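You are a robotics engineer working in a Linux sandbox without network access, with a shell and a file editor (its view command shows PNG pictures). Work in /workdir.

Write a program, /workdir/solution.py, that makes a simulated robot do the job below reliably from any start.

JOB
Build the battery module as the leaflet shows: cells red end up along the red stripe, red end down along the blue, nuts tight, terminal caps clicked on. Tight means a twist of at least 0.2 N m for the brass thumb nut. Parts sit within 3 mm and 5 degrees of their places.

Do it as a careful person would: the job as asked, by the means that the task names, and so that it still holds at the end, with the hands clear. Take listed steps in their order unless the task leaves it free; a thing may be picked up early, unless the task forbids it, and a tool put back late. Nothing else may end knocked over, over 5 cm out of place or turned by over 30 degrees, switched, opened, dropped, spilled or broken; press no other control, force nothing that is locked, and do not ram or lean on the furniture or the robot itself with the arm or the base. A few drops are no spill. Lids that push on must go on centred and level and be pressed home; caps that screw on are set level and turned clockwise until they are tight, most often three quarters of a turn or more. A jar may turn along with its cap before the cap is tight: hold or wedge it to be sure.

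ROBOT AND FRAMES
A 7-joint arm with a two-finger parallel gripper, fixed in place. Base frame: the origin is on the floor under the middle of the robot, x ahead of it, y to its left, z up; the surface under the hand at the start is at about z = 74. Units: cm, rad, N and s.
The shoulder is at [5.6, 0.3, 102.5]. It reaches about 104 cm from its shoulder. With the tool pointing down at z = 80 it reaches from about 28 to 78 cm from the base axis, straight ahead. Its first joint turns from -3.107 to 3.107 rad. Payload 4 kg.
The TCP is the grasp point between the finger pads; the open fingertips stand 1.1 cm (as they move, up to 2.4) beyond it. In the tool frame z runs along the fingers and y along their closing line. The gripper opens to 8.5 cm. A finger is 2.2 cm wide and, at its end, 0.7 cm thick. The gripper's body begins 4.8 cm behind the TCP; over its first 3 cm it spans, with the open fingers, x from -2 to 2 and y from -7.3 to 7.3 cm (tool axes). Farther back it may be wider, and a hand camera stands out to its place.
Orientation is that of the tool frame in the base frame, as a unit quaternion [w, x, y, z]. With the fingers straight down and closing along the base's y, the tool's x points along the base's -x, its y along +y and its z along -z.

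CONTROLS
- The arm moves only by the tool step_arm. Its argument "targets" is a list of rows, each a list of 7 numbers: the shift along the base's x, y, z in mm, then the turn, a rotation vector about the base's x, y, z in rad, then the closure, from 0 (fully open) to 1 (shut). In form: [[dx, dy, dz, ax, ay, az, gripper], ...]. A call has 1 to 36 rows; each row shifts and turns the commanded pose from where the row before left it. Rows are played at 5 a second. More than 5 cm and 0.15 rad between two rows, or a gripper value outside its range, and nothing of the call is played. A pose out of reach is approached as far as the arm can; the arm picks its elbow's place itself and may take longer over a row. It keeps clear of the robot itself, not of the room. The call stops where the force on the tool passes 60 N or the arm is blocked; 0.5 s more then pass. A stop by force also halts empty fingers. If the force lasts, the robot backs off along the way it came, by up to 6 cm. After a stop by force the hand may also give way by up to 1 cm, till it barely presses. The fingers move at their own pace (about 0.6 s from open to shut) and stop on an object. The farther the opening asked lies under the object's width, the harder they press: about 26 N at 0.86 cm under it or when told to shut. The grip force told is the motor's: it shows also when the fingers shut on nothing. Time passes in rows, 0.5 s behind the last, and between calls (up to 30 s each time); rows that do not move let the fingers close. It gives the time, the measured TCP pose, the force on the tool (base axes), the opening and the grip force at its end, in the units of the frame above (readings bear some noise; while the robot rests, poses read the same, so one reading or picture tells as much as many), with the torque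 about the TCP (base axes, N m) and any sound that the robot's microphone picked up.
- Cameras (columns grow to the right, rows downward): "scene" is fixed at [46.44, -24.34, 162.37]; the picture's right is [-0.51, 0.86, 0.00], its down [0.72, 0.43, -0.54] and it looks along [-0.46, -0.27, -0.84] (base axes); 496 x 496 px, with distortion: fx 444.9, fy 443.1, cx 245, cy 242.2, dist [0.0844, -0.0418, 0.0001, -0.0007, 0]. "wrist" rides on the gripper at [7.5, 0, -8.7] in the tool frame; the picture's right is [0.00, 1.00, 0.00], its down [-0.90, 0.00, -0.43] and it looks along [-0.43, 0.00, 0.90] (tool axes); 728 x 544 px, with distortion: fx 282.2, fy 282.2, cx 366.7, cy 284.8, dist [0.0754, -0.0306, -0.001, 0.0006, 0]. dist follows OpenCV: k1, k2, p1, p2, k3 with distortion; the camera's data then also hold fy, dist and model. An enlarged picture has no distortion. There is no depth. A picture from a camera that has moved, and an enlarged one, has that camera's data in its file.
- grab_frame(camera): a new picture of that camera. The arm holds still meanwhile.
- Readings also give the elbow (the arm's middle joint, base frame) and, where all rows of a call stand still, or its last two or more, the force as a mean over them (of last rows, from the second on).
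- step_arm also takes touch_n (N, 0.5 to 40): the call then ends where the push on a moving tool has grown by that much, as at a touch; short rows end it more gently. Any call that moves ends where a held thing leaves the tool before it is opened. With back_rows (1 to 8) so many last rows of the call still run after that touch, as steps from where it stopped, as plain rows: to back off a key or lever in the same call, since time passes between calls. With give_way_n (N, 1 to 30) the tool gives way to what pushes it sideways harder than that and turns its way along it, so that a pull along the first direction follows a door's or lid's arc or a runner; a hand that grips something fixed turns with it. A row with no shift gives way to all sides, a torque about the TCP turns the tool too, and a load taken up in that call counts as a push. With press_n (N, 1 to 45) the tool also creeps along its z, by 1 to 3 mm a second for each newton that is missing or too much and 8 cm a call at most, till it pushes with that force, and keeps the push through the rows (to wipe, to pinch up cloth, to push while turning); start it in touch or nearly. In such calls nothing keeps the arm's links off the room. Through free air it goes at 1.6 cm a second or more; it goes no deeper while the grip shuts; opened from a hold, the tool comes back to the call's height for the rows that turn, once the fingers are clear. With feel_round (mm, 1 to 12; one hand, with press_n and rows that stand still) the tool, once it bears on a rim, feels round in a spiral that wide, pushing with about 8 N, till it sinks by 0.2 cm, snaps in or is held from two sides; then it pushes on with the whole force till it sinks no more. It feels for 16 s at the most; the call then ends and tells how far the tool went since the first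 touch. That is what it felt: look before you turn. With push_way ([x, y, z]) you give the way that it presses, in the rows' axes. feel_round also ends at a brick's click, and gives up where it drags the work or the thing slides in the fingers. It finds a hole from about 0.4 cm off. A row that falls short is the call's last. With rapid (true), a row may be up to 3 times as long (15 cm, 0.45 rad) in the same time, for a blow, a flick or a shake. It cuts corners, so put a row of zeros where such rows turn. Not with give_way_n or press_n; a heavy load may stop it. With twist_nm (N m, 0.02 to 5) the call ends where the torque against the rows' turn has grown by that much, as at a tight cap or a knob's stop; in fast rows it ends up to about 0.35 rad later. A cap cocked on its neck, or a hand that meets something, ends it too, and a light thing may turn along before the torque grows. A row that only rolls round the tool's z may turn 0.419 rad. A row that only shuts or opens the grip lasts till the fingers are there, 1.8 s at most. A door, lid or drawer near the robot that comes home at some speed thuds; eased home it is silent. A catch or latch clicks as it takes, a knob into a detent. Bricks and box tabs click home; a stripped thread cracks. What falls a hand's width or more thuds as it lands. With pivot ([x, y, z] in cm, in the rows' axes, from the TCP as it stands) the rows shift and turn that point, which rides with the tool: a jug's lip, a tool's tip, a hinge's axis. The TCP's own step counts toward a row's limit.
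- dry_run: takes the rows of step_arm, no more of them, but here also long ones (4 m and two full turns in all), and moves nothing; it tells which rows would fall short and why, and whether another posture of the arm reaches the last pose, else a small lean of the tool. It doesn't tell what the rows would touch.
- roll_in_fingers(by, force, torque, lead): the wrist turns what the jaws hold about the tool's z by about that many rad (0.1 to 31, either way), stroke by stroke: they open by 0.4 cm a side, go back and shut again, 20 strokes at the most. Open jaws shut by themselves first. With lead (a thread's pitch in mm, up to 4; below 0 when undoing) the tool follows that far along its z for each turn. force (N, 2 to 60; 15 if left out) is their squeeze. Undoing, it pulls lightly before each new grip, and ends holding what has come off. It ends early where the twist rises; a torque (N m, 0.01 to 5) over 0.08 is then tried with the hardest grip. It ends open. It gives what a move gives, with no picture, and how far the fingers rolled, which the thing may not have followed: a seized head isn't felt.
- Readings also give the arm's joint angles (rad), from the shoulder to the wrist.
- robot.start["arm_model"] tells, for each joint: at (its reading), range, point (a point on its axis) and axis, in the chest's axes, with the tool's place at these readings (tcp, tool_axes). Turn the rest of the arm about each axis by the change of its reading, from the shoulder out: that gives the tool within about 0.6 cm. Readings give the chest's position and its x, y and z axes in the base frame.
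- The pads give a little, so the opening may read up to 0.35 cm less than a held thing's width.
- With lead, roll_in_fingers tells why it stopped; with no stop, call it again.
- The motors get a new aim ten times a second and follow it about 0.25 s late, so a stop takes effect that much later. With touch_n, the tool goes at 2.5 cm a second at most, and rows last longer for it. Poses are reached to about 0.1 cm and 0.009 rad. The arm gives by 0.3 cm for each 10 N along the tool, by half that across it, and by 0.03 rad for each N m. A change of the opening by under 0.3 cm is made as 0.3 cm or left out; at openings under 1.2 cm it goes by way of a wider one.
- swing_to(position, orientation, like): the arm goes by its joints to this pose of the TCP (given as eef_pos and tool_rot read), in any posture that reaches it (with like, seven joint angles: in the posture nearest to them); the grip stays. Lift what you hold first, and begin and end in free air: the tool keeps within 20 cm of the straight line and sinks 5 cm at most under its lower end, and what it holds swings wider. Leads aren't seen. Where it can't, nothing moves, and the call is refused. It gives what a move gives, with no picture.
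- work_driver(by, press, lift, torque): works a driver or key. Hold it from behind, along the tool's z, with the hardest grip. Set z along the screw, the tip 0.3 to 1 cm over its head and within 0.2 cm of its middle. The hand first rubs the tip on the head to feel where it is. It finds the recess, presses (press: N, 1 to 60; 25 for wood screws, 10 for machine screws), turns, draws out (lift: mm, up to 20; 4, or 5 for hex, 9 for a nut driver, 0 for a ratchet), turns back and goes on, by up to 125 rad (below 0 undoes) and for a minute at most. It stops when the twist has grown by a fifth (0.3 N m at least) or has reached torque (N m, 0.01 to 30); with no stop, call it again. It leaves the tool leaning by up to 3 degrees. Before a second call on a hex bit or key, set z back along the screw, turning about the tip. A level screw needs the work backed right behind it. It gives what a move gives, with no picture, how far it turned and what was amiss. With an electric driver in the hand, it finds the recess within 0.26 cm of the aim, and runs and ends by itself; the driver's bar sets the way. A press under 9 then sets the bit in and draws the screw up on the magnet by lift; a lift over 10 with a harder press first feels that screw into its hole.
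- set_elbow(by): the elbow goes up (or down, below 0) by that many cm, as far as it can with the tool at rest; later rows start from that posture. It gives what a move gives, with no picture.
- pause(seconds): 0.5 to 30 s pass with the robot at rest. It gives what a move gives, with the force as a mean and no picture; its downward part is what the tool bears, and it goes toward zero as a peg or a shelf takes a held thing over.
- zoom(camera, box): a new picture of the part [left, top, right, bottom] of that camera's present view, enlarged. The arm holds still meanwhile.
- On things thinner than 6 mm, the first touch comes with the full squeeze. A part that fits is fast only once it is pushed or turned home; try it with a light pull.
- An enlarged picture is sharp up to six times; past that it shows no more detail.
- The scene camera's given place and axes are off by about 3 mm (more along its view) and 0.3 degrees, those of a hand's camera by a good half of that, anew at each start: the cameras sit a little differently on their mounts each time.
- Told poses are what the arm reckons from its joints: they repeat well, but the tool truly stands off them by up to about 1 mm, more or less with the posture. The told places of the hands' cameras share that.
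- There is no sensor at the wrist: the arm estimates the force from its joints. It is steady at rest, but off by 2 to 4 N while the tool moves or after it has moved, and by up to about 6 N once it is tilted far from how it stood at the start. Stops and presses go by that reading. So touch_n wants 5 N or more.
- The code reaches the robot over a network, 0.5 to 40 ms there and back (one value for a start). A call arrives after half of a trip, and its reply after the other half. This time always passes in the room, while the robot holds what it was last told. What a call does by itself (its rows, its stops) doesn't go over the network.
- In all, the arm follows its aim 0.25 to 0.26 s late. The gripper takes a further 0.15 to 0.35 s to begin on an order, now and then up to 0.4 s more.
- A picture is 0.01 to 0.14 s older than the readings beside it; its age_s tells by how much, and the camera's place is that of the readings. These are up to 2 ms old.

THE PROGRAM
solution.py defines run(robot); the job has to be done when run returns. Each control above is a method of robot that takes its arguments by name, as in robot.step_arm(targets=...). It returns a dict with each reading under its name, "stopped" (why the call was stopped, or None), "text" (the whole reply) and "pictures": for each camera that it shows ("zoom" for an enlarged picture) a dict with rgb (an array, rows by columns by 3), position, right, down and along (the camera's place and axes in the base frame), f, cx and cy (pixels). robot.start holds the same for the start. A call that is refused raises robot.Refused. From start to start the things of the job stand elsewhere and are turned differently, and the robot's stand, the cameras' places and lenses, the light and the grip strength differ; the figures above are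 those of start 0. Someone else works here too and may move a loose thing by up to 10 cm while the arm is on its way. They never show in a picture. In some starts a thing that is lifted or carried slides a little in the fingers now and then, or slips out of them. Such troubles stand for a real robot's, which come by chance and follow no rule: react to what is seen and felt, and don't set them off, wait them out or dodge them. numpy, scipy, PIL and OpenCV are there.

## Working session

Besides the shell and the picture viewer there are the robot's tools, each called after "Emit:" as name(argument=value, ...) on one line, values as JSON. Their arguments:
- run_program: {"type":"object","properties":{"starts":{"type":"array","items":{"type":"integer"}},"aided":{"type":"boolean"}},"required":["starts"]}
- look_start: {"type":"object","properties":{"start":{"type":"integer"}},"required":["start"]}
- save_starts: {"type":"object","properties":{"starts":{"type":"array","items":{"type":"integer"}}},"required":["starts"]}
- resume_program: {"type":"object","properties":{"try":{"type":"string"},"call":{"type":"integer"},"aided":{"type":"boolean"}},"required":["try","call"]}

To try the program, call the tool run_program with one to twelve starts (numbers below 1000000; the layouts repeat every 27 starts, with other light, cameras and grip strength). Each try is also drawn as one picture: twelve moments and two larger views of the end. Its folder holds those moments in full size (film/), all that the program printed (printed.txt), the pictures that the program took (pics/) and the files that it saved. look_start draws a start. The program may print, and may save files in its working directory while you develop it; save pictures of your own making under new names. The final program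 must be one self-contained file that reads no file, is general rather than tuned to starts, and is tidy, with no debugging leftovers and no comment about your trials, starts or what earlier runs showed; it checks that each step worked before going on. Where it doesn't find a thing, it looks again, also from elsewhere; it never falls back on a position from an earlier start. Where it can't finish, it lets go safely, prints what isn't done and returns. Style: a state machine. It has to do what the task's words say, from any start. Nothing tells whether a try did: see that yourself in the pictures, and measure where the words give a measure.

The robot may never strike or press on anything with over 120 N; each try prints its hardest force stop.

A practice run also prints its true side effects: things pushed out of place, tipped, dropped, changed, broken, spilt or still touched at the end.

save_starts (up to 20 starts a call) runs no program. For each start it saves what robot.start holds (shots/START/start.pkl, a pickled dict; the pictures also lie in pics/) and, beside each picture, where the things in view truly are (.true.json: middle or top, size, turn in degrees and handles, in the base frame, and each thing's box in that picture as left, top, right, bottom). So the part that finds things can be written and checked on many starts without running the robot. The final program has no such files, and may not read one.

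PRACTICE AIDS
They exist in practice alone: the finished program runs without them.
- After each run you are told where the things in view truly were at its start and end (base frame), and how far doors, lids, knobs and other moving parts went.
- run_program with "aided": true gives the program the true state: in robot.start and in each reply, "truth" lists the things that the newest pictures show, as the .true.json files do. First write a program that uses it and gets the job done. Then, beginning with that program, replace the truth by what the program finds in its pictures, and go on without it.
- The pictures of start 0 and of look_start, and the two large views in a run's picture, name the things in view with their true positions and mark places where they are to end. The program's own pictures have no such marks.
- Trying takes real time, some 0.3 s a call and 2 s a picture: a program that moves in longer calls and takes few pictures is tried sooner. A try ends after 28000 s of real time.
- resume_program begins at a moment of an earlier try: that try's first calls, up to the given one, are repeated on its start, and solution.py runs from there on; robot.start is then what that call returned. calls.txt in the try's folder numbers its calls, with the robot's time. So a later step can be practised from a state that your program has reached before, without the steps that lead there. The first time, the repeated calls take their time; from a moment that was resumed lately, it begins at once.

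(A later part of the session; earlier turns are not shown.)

Emit:
run_program(starts=[452,455,456,457,458,459,460,461,462,463,464,465])

```text
start 452: the program ran to its end; ended at 1160 s after 455 calls; force stops 0; side effects: none; picture: runs/040_start452/film.png
truly, at the start (base frame, cm): module base middle [66.9, -3.2, 79.0], turned -99.0 degrees; cooling plate middle [46.2, 11.7, 75.3], turned -88.0 degrees; upper cell frame middle [60.3, -35.5, 76.8], turned -99.0 degrees; clamp plate middle [70.9, -33.8, 75.6], turned -87.0 degrees; round battery cell middle [62.0, 26.1, 77.6], turned -86.0 degrees; round battery cell middle [62.3, 22.5, 77.6], turned -86.0 degrees; round battery cell middle [62.6, 18.9, 77.6], turned -86.0 degrees; round battery cell middle [46.4, 3.5, 77.2], turned -20.0 degrees; round battery cell middle [66.8, 26.4, 77.6], turned -86.0 degrees; round battery cell middle [67.1, 22.9, 77.6], turned -86.0 degrees; round battery cell middle [67.3, 19.3, 77.6], turned -86.0 degrees; round battery cell middle [67.6, 15.7, 77.6], turned -86.0 degrees; nickel bus bar middle [48.3, -30.8, 75.3], turned -59.0 degrees; copper bus bar middle [39.1, -18.9, 75.3], turned 106.0 degrees; red terminal cap middle [57.2, -11.2, 74.8], turned -51.0 degrees; black terminal cap middle [51.1, -10.4, 74.8], turned -89.0 degrees
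truly, at the end (base frame, cm): module base middle [66.9, -3.2, 79.0], turned -99.0 degrees; upper cell frame middle [66.9, -3.2, 82.6], turned -99.0 degrees; clamp plate middle [66.9, -3.2, 82.7], turned 81.0 degrees; round battery cell middle [64.6, -6.8, 78.7], turned -98.0 degrees; round battery cell middle [65.0, -4.3, 78.7], turned -39.0 degrees; round battery cell middle [68.9, -2.2, 78.7], turned -67.0 degrees; round battery cell middle [69.3, 0.3, 78.7], turned -138.0 degrees; round battery cell middle [68.5, -4.8, 78.7], turned -66.0 degrees; round battery cell middle [68.1, -7.4, 78.7], turned -111.0 degrees; nickel bus bar middle [65.2, -2.9, 83.3], turned -98.0 degrees; copper bus bar middle [68.7, -3.5, 83.3], turned -98.0 degrees; red terminal cap middle [64.8, -5.5, 84.4], turned 0.0 degrees; black terminal cap middle [69.1, -0.9, 84.3], turned -97.0 degrees; brass thumb nut middle [65.8, -10.8, 83.8], turned -78.0 degrees; brass thumb nut middle [68.1, 4.3, 83.8], turned 28.0 degrees; battery module leaflet middle [91.1, -12.2, 87.3], turned -84.0 degrees
[118] Setback in set_down: stopped in row 21: the held thing left the tool; the commanded pose is now the measured one
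[135] Setback in take: stopped in row 5: the held thing left the tool; the commanded pose is now the measured one
[294] Setback in bring: stopped in row 4: the held thing left the tool; the commanded pose is now the measured one
[456] The module is built.

start 455: the program ran to its end; ended at 1120 s after 450 calls; force stops 0; side effects: none; picture: runs/040_start455/film.png
truly, at the start (base frame, cm): module base middle [55.1, -47.1, 79.0], turned -46.0 degrees; cooling plate middle [77.4, -28.6, 75.3], turned 144.0 degrees; upper cell frame middle [40.8, -57.2, 76.8], turned -133.0 degrees; clamp plate middle [47.8, -63.7, 75.6], turned -133.0 degrees; round battery cell middle [65.8, -11.7, 77.6], turned -127.0 degrees; round battery cell middle [63.7, -14.5, 77.6], turned -127.0 degrees; round battery cell middle [61.5, -17.4, 77.6], turned -127.0 degrees; round battery cell middle [40.8, -29.9, 77.2], turned -83.0 degrees; round battery cell middle [69.6, -14.5, 77.6], turned -127.0 degrees; round battery cell middle [67.5, -17.4, 77.6], turned -127.0 degrees; round battery cell middle [65.3, -20.3, 77.6], turned -127.0 degrees; round battery cell middle [63.2, -23.2, 77.6], turned -127.0 degrees; nickel bus bar middle [27.9, -41.6, 75.3], turned -113.0 degrees; copper bus bar middle [33.5, -51.3, 75.3], turned -144.0 degrees; red terminal cap middle [58.6, -36.6, 74.8], turned -153.0 degrees; black terminal cap middle [16.4, -49.0, 74.8], turned -17.0 degrees
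truly, at the end (base frame, cm): module base middle [52.6, -41.0, 79.0], turned -56.0 degrees; upper cell frame middle [52.6, -40.9, 82.6], turned -55.0 degrees; clamp plate middle [52.6, -40.9, 82.7], turned -55.0 degrees; round battery cell middle [51.9, -43.1, 78.7], turned 124.0 degrees; round battery cell middle [53.3, -45.2, 78.7], turned -135.0 degrees; round battery cell middle [50.4, -40.9, 78.7], turned -131.0 degrees; round battery cell middle [48.9, -38.8, 78.7], turned 119.0 degrees; nickel bus bar middle [51.1, -42.0, 83.3], turned -55.0 degrees; copper bus bar middle [54.1, -39.9, 83.3], turned -55.0 degrees; red terminal cap middle [52.6, -44.1, 84.4], turned -74.0 degrees; black terminal cap middle [52.6, -37.8, 84.3], turned -16.0 degrees; brass thumb nut middle [56.9, -47.2, 83.8], turned -139.0 degrees; brass thumb nut middle [48.3, -34.7, 83.8], turned -54.0 degrees; graded cell holder middle [64.5, -17.4, 75.2], turned -127.0 degrees; plate rest middle [44.1, -60.3, 74.6], turned -133.0 degrees; battery module leaflet middle [75.3, -61.1, 87.3], turned -131.0 degrees
[35] Setback in take: stopped in row 3: the held thing left the tool; the commanded pose is now the measured one
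[176] Setback in take: stopped in row 4: the held thing left the tool; the commanded pose is now the measured one
[451] The module is built.

start 456: the program ran to its end; ended at 1104 s after 434 calls; force stops 0; side effects: none; picture: runs/040_start456/film.png
truly, at the start (base frame, cm): module base middle [47.2, -55.6, 79.0], turned -63.0 degrees; cooling plate middle [67.9, -39.5, 75.3], turned 32.0 degrees; upper cell frame middle [21.3, -71.2, 76.6], turned -128.0 degrees; clamp plate middle [35.2, -72.6, 75.6], turned -133.0 degrees; round battery cell middle [61.2, -20.6, 77.6], turned -140.0 degrees; round battery cell middle [58.5, -22.9, 77.6], turned -140.0 degrees; round battery cell middle [55.7, -25.2, 77.6], turned -140.0 degrees; round battery cell middle [56.6, -41.0, 77.2], turned -152.0 degrees; round battery cell middle [64.3, -24.3, 77.6], turned -140.0 degrees; round battery cell middle [61.6, -26.6, 77.6], turned -140.0 degrees; round battery cell middle [58.8, -28.9, 77.6], turned -140.0 degrees; round battery cell middle [56.0, -31.2, 77.6], turned -140.0 degrees; nickel bus bar middle [10.7, -47.3, 75.3], turned 138.0 degrees; copper bus bar middle [27.7, -34.4, 75.3], turned 110.0 degrees; red terminal cap middle [21.7, -41.6, 74.8], turned 107.0 degrees; black terminal cap middle [28.5, -49.2, 74.8], turned -89.0 degrees
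truly, at the end (base frame, cm): module base middle [41.7, -51.0, 79.0], turned -63.0 degrees; cooling plate middle [41.7, -51.0, 78.9], turned -63.0 degrees; upper cell frame middle [41.7, -51.0, 82.6], turned -63.0 degrees; clamp plate middle [41.7, -51.0, 82.7], turned -63.0 degrees; round battery cell middle [38.3, -48.4, 78.7], turned 117.0 degrees; round battery cell middle [39.5, -50.7, 78.7], turned -138.0 degrees; round battery cell middle [40.7, -53.0, 78.7], turned 117.0 degrees; round battery cell middle [41.9, -55.3, 78.7], turned -138.0 degrees; nickel bus bar middle [40.1, -51.9, 83.3], turned -63.0 degrees; copper bus bar middle [43.3, -50.2, 83.3], turned -63.0 degrees; red terminal cap middle [41.3, -54.2, 84.3], turned 134.0 degrees; black terminal cap middle [42.1, -47.9, 84.3], turned -29.0 degrees; brass thumb nut middle [45.2, -57.8, 83.8], turned -53.0 degrees; brass thumb nut middle [38.3, -44.3, 83.8], turned -126.0 degrees; plate rest middle [31.5, -69.2, 74.6], turned -133.0 degrees; graded cell holder middle [58.6, -25.9, 75.2], turned -140.0 degrees
[435] The module is built.

start 457: the program ran to its end; ended at 1117 s after 421 calls; force stops 0; side effects: none; picture: runs/040_start457/film.png
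truly, at the start (base frame, cm): module base middle [66.3, -4.7, 79.0], turned -158.0 degrees; cooling plate middle [49.9, 19.9, 75.3], turned 109.0 degrees; upper cell frame middle [61.5, -27.2, 76.8], turned -99.0 degrees; clamp plate middle [70.9, -28.7, 75.6], turned -99.0 degrees; round battery cell middle [65.0, 22.8, 77.6], turned -120.0 degrees; round battery cell middle [63.2, 19.7, 77.6], turned -120.0 degrees; round battery cell middle [61.4, 16.6, 77.6], turned -120.0 degrees; round battery cell middle [59.6, 13.5, 77.6], turned -120.0 degrees; round battery cell middle [69.2, 20.4, 77.6], turned -120.0 degrees; round battery cell middle [67.3, 17.3, 77.6], turned -120.0 degrees; round battery cell middle [65.5, 14.2, 77.6], turned -120.0 degrees; round battery cell middle [63.7, 11.1, 77.6], turned -120.0 degrees; nickel bus bar middle [40.9, -22.2, 75.3], turned 53.0 degrees; copper bus bar middle [45.4, 4.0, 75.3], turned -39.0 degrees; red terminal cap middle [44.7, -8.2, 74.8], turned -95.0 degrees; black terminal cap middle [53.4, -37.1, 74.8], turned -6.0 degrees
truly, at the end (base frame, cm): module base middle [66.2, -4.7, 79.0], turned -158.0 degrees; upper cell frame middle [66.2, -4.6, 82.6], turned -158.0 degrees; clamp plate middle [66.2, -4.7, 82.7], turned -158.0 degrees; round battery cell middle [65.7, -6.8, 78.7], turned -128.0 degrees; round battery cell middle [70.5, -4.9, 78.7], turned 137.0 degrees; round battery cell middle [63.3, -7.8, 78.7], turned -128.0 degrees; round battery cell middle [68.1, -5.8, 78.7], turned -128.0 degrees; nickel bus bar middle [65.6, -2.9, 83.3], turned -158.0 degrees; copper bus bar middle [66.9, -6.3, 83.3], turned -158.0 degrees; red terminal cap middle [63.2, -3.9, 84.3], turned -28.0 degrees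; black terminal cap middle [69.4, -5.3, 84.3], turned 1.0 degrees; brass thumb nut middle [73.3, -1.8, 83.8], turned -51.0 degrees; brass thumb nut middle [59.2, -7.5, 83.8], turned -93.0 degrees; battery module leaflet middle [90.1, -1.8, 87.3], turned -90.0 degrees; graded cell holder middle [64.4, 17.0, 75.2], turned -120.0 degrees; plate rest middle [66.0, -27.9, 74.6], turned -99.0 degrees
[102] Setback in set_down: stopped in row 20: the held thing left the tool; the commanded pose is now the measured one
[242] Setback in take: the part is not between the fingers
[422] The module is built.

start 458: the program ran to its end; ended at 1147 s after 466 calls; force stops 0; side effects: none; picture: runs/040_start458/film.png
truly, at the start (base frame, cm): module base middle [55.8, -50.2, 79.0], turned -121.0 degrees; cooling plate middle [32.5, -36.8, 75.3], turned -159.0 degrees; upper cell frame middle [39.8, -65.7, 76.8], turned 68.0 degrees; clamp plate middle [46.4, -73.2, 75.6], turned -128.0 degrees; round battery cell middle [67.5, -25.9, 77.6], turned -123.0 degrees; round battery cell middle [65.6, -29.0, 77.6], turned -123.0 degrees; round battery cell middle [63.6, -32.0, 77.6], turned -123.0 degrees; round battery cell middle [61.7, -35.0, 77.6], turned -123.0 degrees; round battery cell middle [71.5, -28.5, 77.6], turned -123.0 degrees; round battery cell middle [69.6, -31.5, 77.6], turned -123.0 degrees; round battery cell middle [67.7, -34.6, 77.6], turned -123.0 degrees; round battery cell middle [65.7, -37.6, 77.6], turned -123.0 degrees; nickel bus bar middle [37.9, -53.0, 75.3], turned 35.0 degrees; copper bus bar middle [24.7, -64.7, 75.3], turned -148.0 degrees; red terminal cap middle [23.5, -43.9, 74.8], turned 82.0 degrees; black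 terminal cap middle [46.7, -44.8, 74.8], turned -155.0 degrees
truly, at the end (base frame, cm): module base middle [51.6, -46.4, 79.0], turned -138.0 degrees; upper cell frame middle [51.6, -46.4, 82.6], turned 42.0 degrees; clamp plate middle [51.6, -46.4, 82.7], turned 42.0 degrees; round battery cell middle [47.5, -47.7, 78.7], turned -138.0 degrees; round battery cell middle [49.4, -45.9, 78.7], turned -108.0 degrees; round battery cell middle [49.8, -50.4, 78.7], turned -109.0 degrees; round battery cell middle [51.4, -44.2, 78.7], turned -108.0 degrees; round battery cell middle [53.7, -46.9, 78.7], turned -109.0 degrees; round battery cell middle [55.7, -45.2, 78.7], turned 111.0 degrees; round battery cell middle [53.3, -42.5, 78.7], turned -78.0 degrees; round battery cell middle [51.8, -48.6, 78.7], turned -109.0 degrees; nickel bus bar middle [50.4, -45.0, 83.3], turned -138.0 degrees; copper bus bar middle [52.8, -47.7, 83.3], turned -138.0 degrees; red terminal cap middle [48.5, -46.8, 84.4], turned 154.0 degrees; black terminal cap middle [54.7, -46.0, 84.3], turned -159.0 degrees; brass thumb nut middle [57.2, -41.4, 83.8], turned -48.0 degrees
[467] The module is built.

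start 459: the program ran to its end; ended at 1724 s after 598 calls; force stops 0; side effects: none; picture: runs/040_start459/film.png
truly, at the start (base frame, cm): module base middle [4.5, -67.5, 79.0], turned 171.0 degrees; cooling plate middle [6.6, -32.9, 75.3], turned 136.0 degrees; upper cell frame middle [-28.4, -57.6, 76.6], turned 14.0 degrees; clamp plate middle [-22.8, -67.8, 75.6], turned -170.0 degrees; round battery cell middle [32.5, -59.8, 77.6], turned -163.0 degrees; round battery cell middle [29.1, -60.8, 77.6], turned -163.0 degrees; round battery cell middle [25.7, -61.9, 77.6], turned -163.0 degrees; round battery cell middle [20.0, -48.4, 77.2], turned -67.0 degrees; round battery cell middle [33.9, -64.4, 77.6], turned -163.0 degrees; round battery cell middle [30.5, -65.4, 77.6], turned -163.0 degrees; round battery cell middle [27.0, -66.5, 77.6], turned -163.0 degrees; round battery cell middle [23.6, -67.5, 77.6], turned -163.0 degrees; nickel bus bar middle [-1.5, -41.9, 75.3], turned 6.0 degrees; copper bus bar middle [-12.9, -54.7, 75.3], turned -89.0 degrees; red terminal cap middle [-15.7, -29.3, 74.8], turned 151.0 degrees; black terminal cap middle [7.9, -51.7, 74.8], turned 145.0 degrees
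truly, at the end (base frame, cm): module base middle [6.5, -64.5, 79.0], turned 171.0 degrees; upper cell frame middle [6.5, -64.5, 82.6], turned -9.0 degrees; clamp plate middle [6.6, -64.5, 82.7], turned -9.0 degrees; round battery cell middle [5.5, -62.5, 78.7], turned -160.0 degrees; round battery cell middle [2.9, -62.1, 78.7], turned -159.0 degrees; round battery cell middle [2.4, -65.7, 78.7], turned -160.0 degrees; round battery cell middle [10.1, -66.9, 78.7], turned -78.0 degrees; round battery cell middle [4.9, -66.1, 78.7], turned -159.0 degrees; round battery cell middle [8.1, -63.0, 78.7], turned -160.0 degrees; round battery cell middle [10.7, -63.4, 78.7], turned -144.0 degrees; round battery cell middle [7.5, -66.5, 78.7], turned -160.0 degrees; nickel bus bar middle [6.8, -62.7, 83.3], turned 171.0 degrees; copper bus bar middle [6.2, -66.3, 83.3], turned 171.0 degrees; red terminal cap middle [4.2, -62.4, 84.4], turned 117.0 degrees; black terminal cap middle [8.8, -66.7, 84.3], turned 119.0 degrees; brass thumb nut middle [-1.0, -63.3, 83.8], turned 171.0 degrees
[404] Setback in bring: stopped in row 13: the held thing left the tool; the commanded pose is now the measured one
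[420] Setback in set_down: the part has turned in the fingers
[442] Setback in set_down: the part has turned in the fingers
[463] Setback in set_down: the part has turned in the fingers
[504] Setback in set_down: the part has turned in the fingers
[599] The module is built.

start 460: the program ran to its end; ended at 1031 s after 407 calls; force stops 0; side effects: none; picture: runs/040_start460/film.png
truly, at the start (base frame, cm): module base middle [63.0, -4.3, 79.0], turned -86.0 degrees; cooling plate middle [49.1, 7.6, 75.3], turned 74.0 degrees; upper cell frame middle [44.0, -29.5, 75.6], turned -96.0 degrees; clamp plate middle [75.1, -30.7, 75.6], turned -102.0 degrees; round battery cell middle [60.9, 21.4, 77.6], turned -98.0 degrees; round battery cell middle [60.4, 17.8, 77.6], turned -98.0 degrees; round battery cell middle [59.9, 14.3, 77.6], turned -98.0 degrees; round battery cell middle [46.8, -6.3, 77.2], turned -51.0 degrees; round battery cell middle [65.6, 20.7, 77.6], turned -98.0 degrees; round battery cell middle [65.1, 17.2, 77.6], turned -98.0 degrees; round battery cell middle [64.6, 13.6, 77.6], turned -98.0 degrees; round battery cell middle [64.1, 10.0, 77.6], turned -98.0 degrees; nickel bus bar middle [56.9, -30.5, 75.3], turned -100.0 degrees; copper bus bar middle [74.1, -9.7, 75.3], turned 74.0 degrees; red terminal cap middle [57.7, -20.9, 74.8], turned 175.0 degrees; black terminal cap middle [49.5, -16.0, 74.8], turned -107.0 degrees
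truly, at the end (base frame, cm): module base middle [63.0, -4.3, 79.0], turned -86.0 degrees; upper cell frame middle [63.0, -4.3, 82.6], turned -86.0 degrees; clamp plate middle [63.0, -4.3, 82.7], turned -86.0 degrees; round battery cell middle [61.5, -8.3, 78.7], turned -146.0 degrees; round battery cell middle [61.3, -5.7, 78.7], turned -102.0 degrees; round battery cell middle [64.9, -5.4, 78.7], turned -116.0 degrees; round battery cell middle [65.0, -8.0, 78.7], turned 12.0 degrees; round battery cell middle [64.7, -2.9, 78.7], turned -117.0 degrees; round battery cell middle [61.1, -3.1, 78.7], turned -146.0 degrees; round battery cell middle [60.9, -0.5, 78.7], turned -77.0 degrees; round battery cell middle [64.5, -0.3, 78.7], turned -101.0 degrees; nickel bus bar middle [61.2, -4.4, 83.3], turned -86.0 degrees; copper bus bar middle [64.8, -4.1, 83.3], turned -86.0 degrees; red terminal cap middle [61.4, -7.0, 84.4], turned -106.0 degrees; black terminal cap middle [64.6, -1.6, 84.3], turned -88.0 degrees; brass thumb nut middle [63.5, -11.9, 83.8], turned 151.0 degrees
[408] The module is built.

start 461: the program ran to its end; ended at 1137 s after 450 calls; force stops 0; side effects: none; picture: runs/040_start461/film.png
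truly, at the start (base frame, cm): module base middle [45.2, -59.0, 79.0], turned 153.0 degrees; cooling plate middle [62.1, -39.8, 75.3], turned -14.0 degrees; upper cell frame middle [30.0, -70.1, 76.8], turned -143.0 degrees; clamp plate middle [35.7, -77.7, 75.6], turned -143.0 degrees; round battery cell middle [55.5, -21.6, 77.6], turned -116.0 degrees; round battery cell middle [53.9, -24.9, 77.6], turned -116.0 degrees; round battery cell middle [52.4, -28.1, 77.6], turned -116.0 degrees; round battery cell middle [28.2, -39.8, 77.2], turned 66.0 degrees; round battery cell middle [59.8, -23.7, 77.6], turned -116.0 degrees; round battery cell middle [58.3, -27.0, 77.6], turned -116.0 degrees; round battery cell middle [56.7, -30.2, 77.6], turned -116.0 degrees; round battery cell middle [55.2, -33.5, 77.6], turned -116.0 degrees; nickel bus bar middle [21.9, -33.9, 75.3], turned 173.0 degrees; copper bus bar middle [24.5, -58.3, 75.3], turned -152.0 degrees; red terminal cap middle [11.3, -73.7, 74.8], turned -152.0 degrees; black terminal cap middle [33.1, -45.9, 74.8], turned -116.0 degrees
truly, at the end (base frame, cm): module base middle [42.4, -53.4, 79.0], turned -174.0 degrees; upper cell frame middle [42.4, -53.4, 82.6], turned -174.0 degrees; clamp plate middle [42.4, -53.4, 82.7], turned 6.0 degrees; round battery cell middle [43.9, -55.1, 78.7], turned -144.0 degrees; round battery cell middle [46.5, -54.8, 78.7], turned -165.0 degrees; round battery cell middle [41.3, -55.3, 78.7], turned -144.0 degrees; round battery cell middle [38.7, -55.6, 78.7], turned -162.0 degrees; nickel bus bar middle [42.2, -51.6, 83.3], turned -174.0 degrees; copper bus bar middle [42.6, -55.2, 83.3], turned -174.0 degrees; red terminal cap middle [39.7, -51.9, 84.4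], turned -115.0 degrees; black terminal cap middle [45.2, -54.9, 84.3], turned -94.0 degrees; brass thumb nut middle [34.9, -54.2, 83.8], turned -142.0 degrees; brass thumb nut middle [50.0, -52.6, 83.8], turned 33.0 degrees; battery module leaflet middle [65.9, -71.6, 87.3], turned -133.0 degrees; plate rest middle [32.6, -73.7, 74.6], turned -143.0 degrees; graded cell holder middle [55.3, -27.5, 75.2], turned -116.0 degrees
[31] Setback in take: the fingers met something on the way down
[191] Setback in take: stopped in row 5: the held thing left the tool; the commanded pose is now the measured one
[451] The module is built.

start 462: the program ran to its end; ended at 1065 s after 425 calls; force stops 0; side effects: none; picture: runs/040_start462/film.png
truly, at the start (base frame, cm): module base middle [48.4, -46.5, 79.0], turned 42.0 degrees; cooling plate middle [58.0, -50.6, 75.3], turned 35.0 degrees; upper cell frame middle [11.0, -51.8, 75.6], turned -46.0 degrees; clamp plate middle [32.8, -73.7, 75.6], turned -143.0 degrees; round battery cell middle [69.3, -27.3, 77.6], turned -121.0 degrees; round battery cell middle [67.5, -30.4, 77.6], turned -121.0 degrees; round battery cell middle [65.6, -33.5, 77.6], turned -121.0 degrees; round battery cell middle [46.8, -26.3, 77.2], turned -150.0 degrees; round battery cell middle [73.4, -29.7, 77.6], turned -121.0 degrees; round battery cell middle [71.6, -32.8, 77.6], turned -121.0 degrees; round battery cell middle [69.8, -35.9, 77.6], turned -121.0 degrees; round battery cell middle [68.0, -39.0, 77.6], turned -121.0 degrees; nickel bus bar middle [25.2, -36.8, 75.3], turned 49.0 degrees; copper bus bar middle [28.0, -44.5, 75.3], turned 35.0 degrees; red terminal cap middle [34.8, -46.4, 74.8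], turned 60.0 degrees; black terminal cap middle [40.4, -42.5, 74.8], turned -79.0 degrees
truly, at the end (base frame, cm): module base middle [48.4, -46.4, 79.0], turned 42.0 degrees; upper cell frame middle [48.4, -46.5, 82.6], turned -138.0 degrees; clamp plate middle [48.4, -46.4, 82.7], turned 42.0 degrees; round battery cell middle [46.7, -50.4, 78.7], turned -124.0 degrees; round battery cell middle [48.6, -48.7, 78.7], turned -78.0 degrees; round battery cell middle [44.3, -47.7, 78.7], turned -108.0 degrees; round battery cell middle [50.1, -42.5, 78.7], turned -46.0 degrees; round battery cell middle [46.2, -46.0, 78.7], turned -93.0 degrees; round battery cell middle [48.2, -44.3, 78.7], turned -93.0 degrees; copper bus bar middle [47.2, -45.2, 83.3], turned 42.0 degrees; red terminal cap middle [51.6, -46.1, 84.4], turned 118.0 degrees; black terminal cap middle [45.3, -46.9, 84.3], turned -37.0 degrees; brass thumb nut middle [54.1, -41.4, 83.8], turned 115.0 degrees; brass thumb nut middle [42.7, -51.5, 83.8], turned 5.0 degrees; battery module leaflet middle [71.3, -62.7, 87.3], turned -130.0 degrees; graded cell holder middle [68.6, -33.2, 75.2], turned -121.0 degrees
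[212] Setback in align: the part has shifted in the fingers
[426] The module is built.

start 463: the program ran to its end; ended at 1104 s after 443 calls; force stops 0; side effects: none; picture: runs/040_start463/film.png
truly, at the start (base frame, cm): module base middle [41.5, -53.8, 79.0], turned 48.0 degrees; cooling plate middle [15.5, -50.4, 75.3], turned 36.0 degrees; upper cell frame middle [24.4, -70.3, 76.8], turned 43.0 degrees; clamp plate middle [31.0, -76.0, 75.6], turned -130.0 degrees; round battery cell middle [67.8, -31.2, 77.6], turned -158.0 degrees; round battery cell middle [64.4, -32.6, 77.6], turned -158.0 degrees; round battery cell middle [61.1, -33.9, 77.6], turned -158.0 degrees; round battery cell middle [41.1, -27.0, 77.2], turned -16.0 degrees; round battery cell middle [69.6, -35.7, 77.6], turned -158.0 degrees; round battery cell middle [66.2, -37.0, 77.6], turned -158.0 degrees; round battery cell middle [62.9, -38.4, 77.6], turned -158.0 degrees; round battery cell middle [59.5, -39.7, 77.6], turned -158.0 degrees; nickel bus bar middle [25.7, -41.3, 75.3], turned 24.0 degrees; copper bus bar middle [13.2, -60.4, 75.3], turned 141.0 degrees; red terminal cap middle [23.0, -58.6, 74.8], turned -127.0 degrees; black terminal cap middle [28.1, -52.0, 74.8], turned -5.0 degrees
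truly, at the end (base frame, cm): module base middle [41.5, -53.8, 79.0], turned 48.0 degrees; upper cell frame middle [41.5, -53.8, 82.6], turned 48.0 degrees; clamp plate middle [41.5, -53.8, 82.7], turned -132.0 degrees; round battery cell middle [41.0, -51.6, 78.7], turned -162.0 degrees; round battery cell middle [37.6, -55.5, 78.7], turned -115.0 degrees; round battery cell middle [39.3, -53.6, 78.7], turned 81.0 degrees; round battery cell middle [40.2, -57.9, 78.7], turned 123.0 degrees; round battery cell middle [42.8, -49.7, 78.8], turned -146.0 degrees; copper bus bar middle [40.2, -52.6, 83.3], turned 48.0 degrees; red terminal cap middle [44.6, -53.1, 84.4], turned -63.0 degrees; black terminal cap middle [38.4, -54.5, 84.3], turned 64.0 degrees; brass thumb nut middle [36.4, -59.5, 83.8], turned 33.0 degrees; brass thumb nut middle [46.5, -48.1, 83.8], turned 117.0 degrees; plate rest middle [27.2, -72.7, 74.6], turned -130.0 degrees; battery module leaflet middle [57.7, -74.3, 87.3], turned -141.0 degrees; graded cell holder middle [63.7, -35.5, 75.2], turned -158.0 degrees
[84] Setback in take: stopped in row 5: the held thing left the tool; the commanded pose is now the measured one
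[416] Setback in take: stopped in row 3: the held thing left the tool; the commanded pose is now the measured one
[444] The module is built.

start 464: the program ran to its end; ended at 1294 s after 509 calls; force stops 0; side effects: none; picture: runs/040_start464/film.png
truly, at the start (base frame, cm): module base middle [66.7, -9.9, 79.0], turned -171.0 degrees; cooling plate middle [70.8, 22.3, 75.3], turned -63.0 degrees; upper cell frame middle [64.3, -36.2, 76.8], turned -82.0 degrees; clamp plate middle [74.2, -35.0, 75.6], turned -99.0 degrees; round battery cell middle [63.4, 12.6, 77.6], turned -106.0 degrees; round battery cell middle [62.5, 9.1, 77.6], turned -106.0 degrees; round battery cell middle [61.5, 5.7, 77.6], turned -106.0 degrees; round battery cell middle [42.0, 12.4, 77.2], turned -74.0 degrees; round battery cell middle [68.1, 11.3, 77.6], turned -106.0 degrees; round battery cell middle [67.1, 7.8, 77.6], turned -106.0 degrees; round battery cell middle [66.1, 4.4, 77.6], turned -106.0 degrees; round battery cell middle [65.1, 0.9, 77.6], turned -106.0 degrees; nickel bus bar middle [45.5, -17.8, 75.3], turned 9.0 degrees; copper bus bar middle [53.8, -29.2, 75.3], turned -96.0 degrees; red terminal cap middle [43.2, -26.0, 74.8], turned -162.0 degrees; black terminal cap middle [49.8, -4.8, 74.8], turned -86.0 degrees
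truly, at the end (base frame, cm): module base middle [66.7, -9.9, 79.0], turned -170.0 degrees; upper cell frame middle [66.7, -9.9, 82.6], turned -171.0 degrees; clamp plate middle [66.7, -9.9, 82.7], turned 10.0 degrees; round battery cell middle [68.2, -11.5, 78.7], turned -141.0 degrees; round battery cell middle [70.8, -11.1, 78.7], turned -128.0 degrees; round battery cell middle [65.7, -11.9, 78.7], turned -140.0 degrees; round battery cell middle [63.1, -12.3, 78.7], turned -171.0 degrees; nickel bus bar middle [66.4, -8.1, 83.3], turned -171.0 degrees; copper bus bar middle [67.0, -11.7, 83.3], turned -170.0 degrees; red terminal cap middle [63.9, -8.5, 84.4], turned -78.0 degrees; black terminal cap middle [69.6, -11.2, 84.3], turned -107.0 degrees; brass thumb nut middle [59.2, -11.2, 83.8], turned -38.0 degrees; brass thumb nut middle [74.2, -8.6, 83.8], turned 143.0 degrees; graded cell holder middle [64.3, 6.7, 75.2], turned -106.0 degrees; battery module leaflet middle [93.2, -0.3, 87.3], turned -91.0 degrees; plate rest middle [69.2, -34.2, 74.6], turned -99.0 degrees
[24] Setback in bring: stopped in row 1: the held thing left the tool; the commanded pose is now the measured one
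[38] Setback in take: stopped in row 6: the held thing left the tool; the commanded pose is now the measured one
[52] Setback in set_down: stopped in row 8: the held thing left the tool; the commanded pose is now the measured one
[66] Setback in take: stopped in row 10: the held thing left the tool; the commanded pose is now the measured one
[510] The module is built.

start 465: the program ran to its end; ended at 1155 s after 434 calls; force stops 0; side effects: none; picture: runs/040_start465/film.png
truly, at the start (base frame, cm): module base middle [53.1, -47.5, 79.0], turned 55.0 degrees; cooling plate middle [42.9, -22.8, 75.3], turned -144.0 degrees; upper cell frame middle [34.3, -63.3, 76.8], turned -139.0 degrees; clamp plate middle [40.5, -70.5, 75.6], turned -139.0 degrees; round battery cell middle [63.0, -21.6, 77.6], turned -132.0 degrees; round battery cell middle [60.6, -24.2, 77.6], turned -132.0 degrees; round battery cell middle [58.2, -26.9, 77.6], turned -132.0 degrees; round battery cell middle [49.5, -27.9, 77.2], turned 4.0 degrees; round battery cell middle [66.6, -24.8, 77.6], turned -132.0 degrees; round battery cell middle [64.2, -27.4, 77.6], turned -132.0 degrees; round battery cell middle [61.8, -30.1, 77.6], turned -132.0 degrees; round battery cell middle [59.4, -32.8, 77.6], turned -132.0 degrees; nickel bus bar middle [29.4, -37.2, 75.3], turned 69.0 degrees; copper bus bar middle [25.2, -55.7, 75.3], turned 165.0 degrees; red terminal cap middle [37.0, -44.9, 74.8], turned -152.0 degrees; black terminal cap middle [38.1, -38.0, 74.8], turned -32.0 degrees
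truly, at the end (base frame, cm): module base middle [51.8, -46.3, 79.0], turned 55.0 degrees; upper cell frame middle [51.9, -46.3, 82.6], turned -125.0 degrees; clamp plate middle [51.9, -46.4, 82.7], turned -125.0 degrees; round battery cell middle [51.1, -50.5, 78.7], turned 174.0 degrees; round battery cell middle [49.6, -46.3, 78.7], turned -155.0 degrees; round battery cell middle [48.1, -48.5, 78.7], turned 177.0 degrees; round battery cell middle [51.1, -44.2, 78.7], turned -155.0 degrees; round battery cell middle [52.6, -42.1, 78.7], turned -126.0 degrees; copper bus bar middle [50.4, -45.3, 83.3], turned 55.0 degrees; red terminal cap middle [54.8, -45.3, 84.4], turned -94.0 degrees; black terminal cap middle [48.9, -47.5, 84.3], turned -20.0 degrees; brass thumb nut middle [56.2, -40.1, 83.8], turned -75.0 degrees; brass thumb nut middle [47.5, -52.6, 83.8], turned 82.0 degrees; plate rest middle [37.2, -66.6, 74.6], turned -139.0 degrees; graded cell holder middle [61.2, -27.2, 75.2], turned -132.0 degrees; battery module leaflet middle [76.3, -57.9, 87.3], turned -142.0 degrees
[435] The module is built.
```

```bash
cd /workdir && ls && cat dev/ll.sh && wc -l src/* && ls runs | tail -20
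```

```text
dev
out
pics
runs
shots
solution.py
src
start0
tools
#!/bin/bash
# compact log: ll.sh RUN FROM TO
awk -v a=${2:-0} -v b=${3:-99999} '{n=substr($1,2)+0} n>=a && n<=b' /workdir/runs/$1/log.txt | sed -E 's/stopped in row ([0-9]+): the force on the tool changed by as much.*/TOUCH \1/; s/ +/ /g; s/\[ /[/g; s/ \]/]/g; s/\{.touch_n.: ([0-9]+)\}/T\1/; s/ gone \[\] new \[\] missing \{\}//' | cut -c1-${W:-190}
   235 src/10_core.py
   363 src/20_shapes.py
   403 src/30_vision.py
   423 src/40_world.py
   233 src/50_arm.py
   497 src/60_plan.py
   754 src/70_job.py
  2908 total
039_start447
039_start448
039_start449
039_start450
039_start451
039_start452
039_start453
039_start454
040_start452
040_start455
040_start456
040_start457
040_start458
040_start459
040_start460
040_start461
040_start462
040_start463
040_start464
040_start465
```

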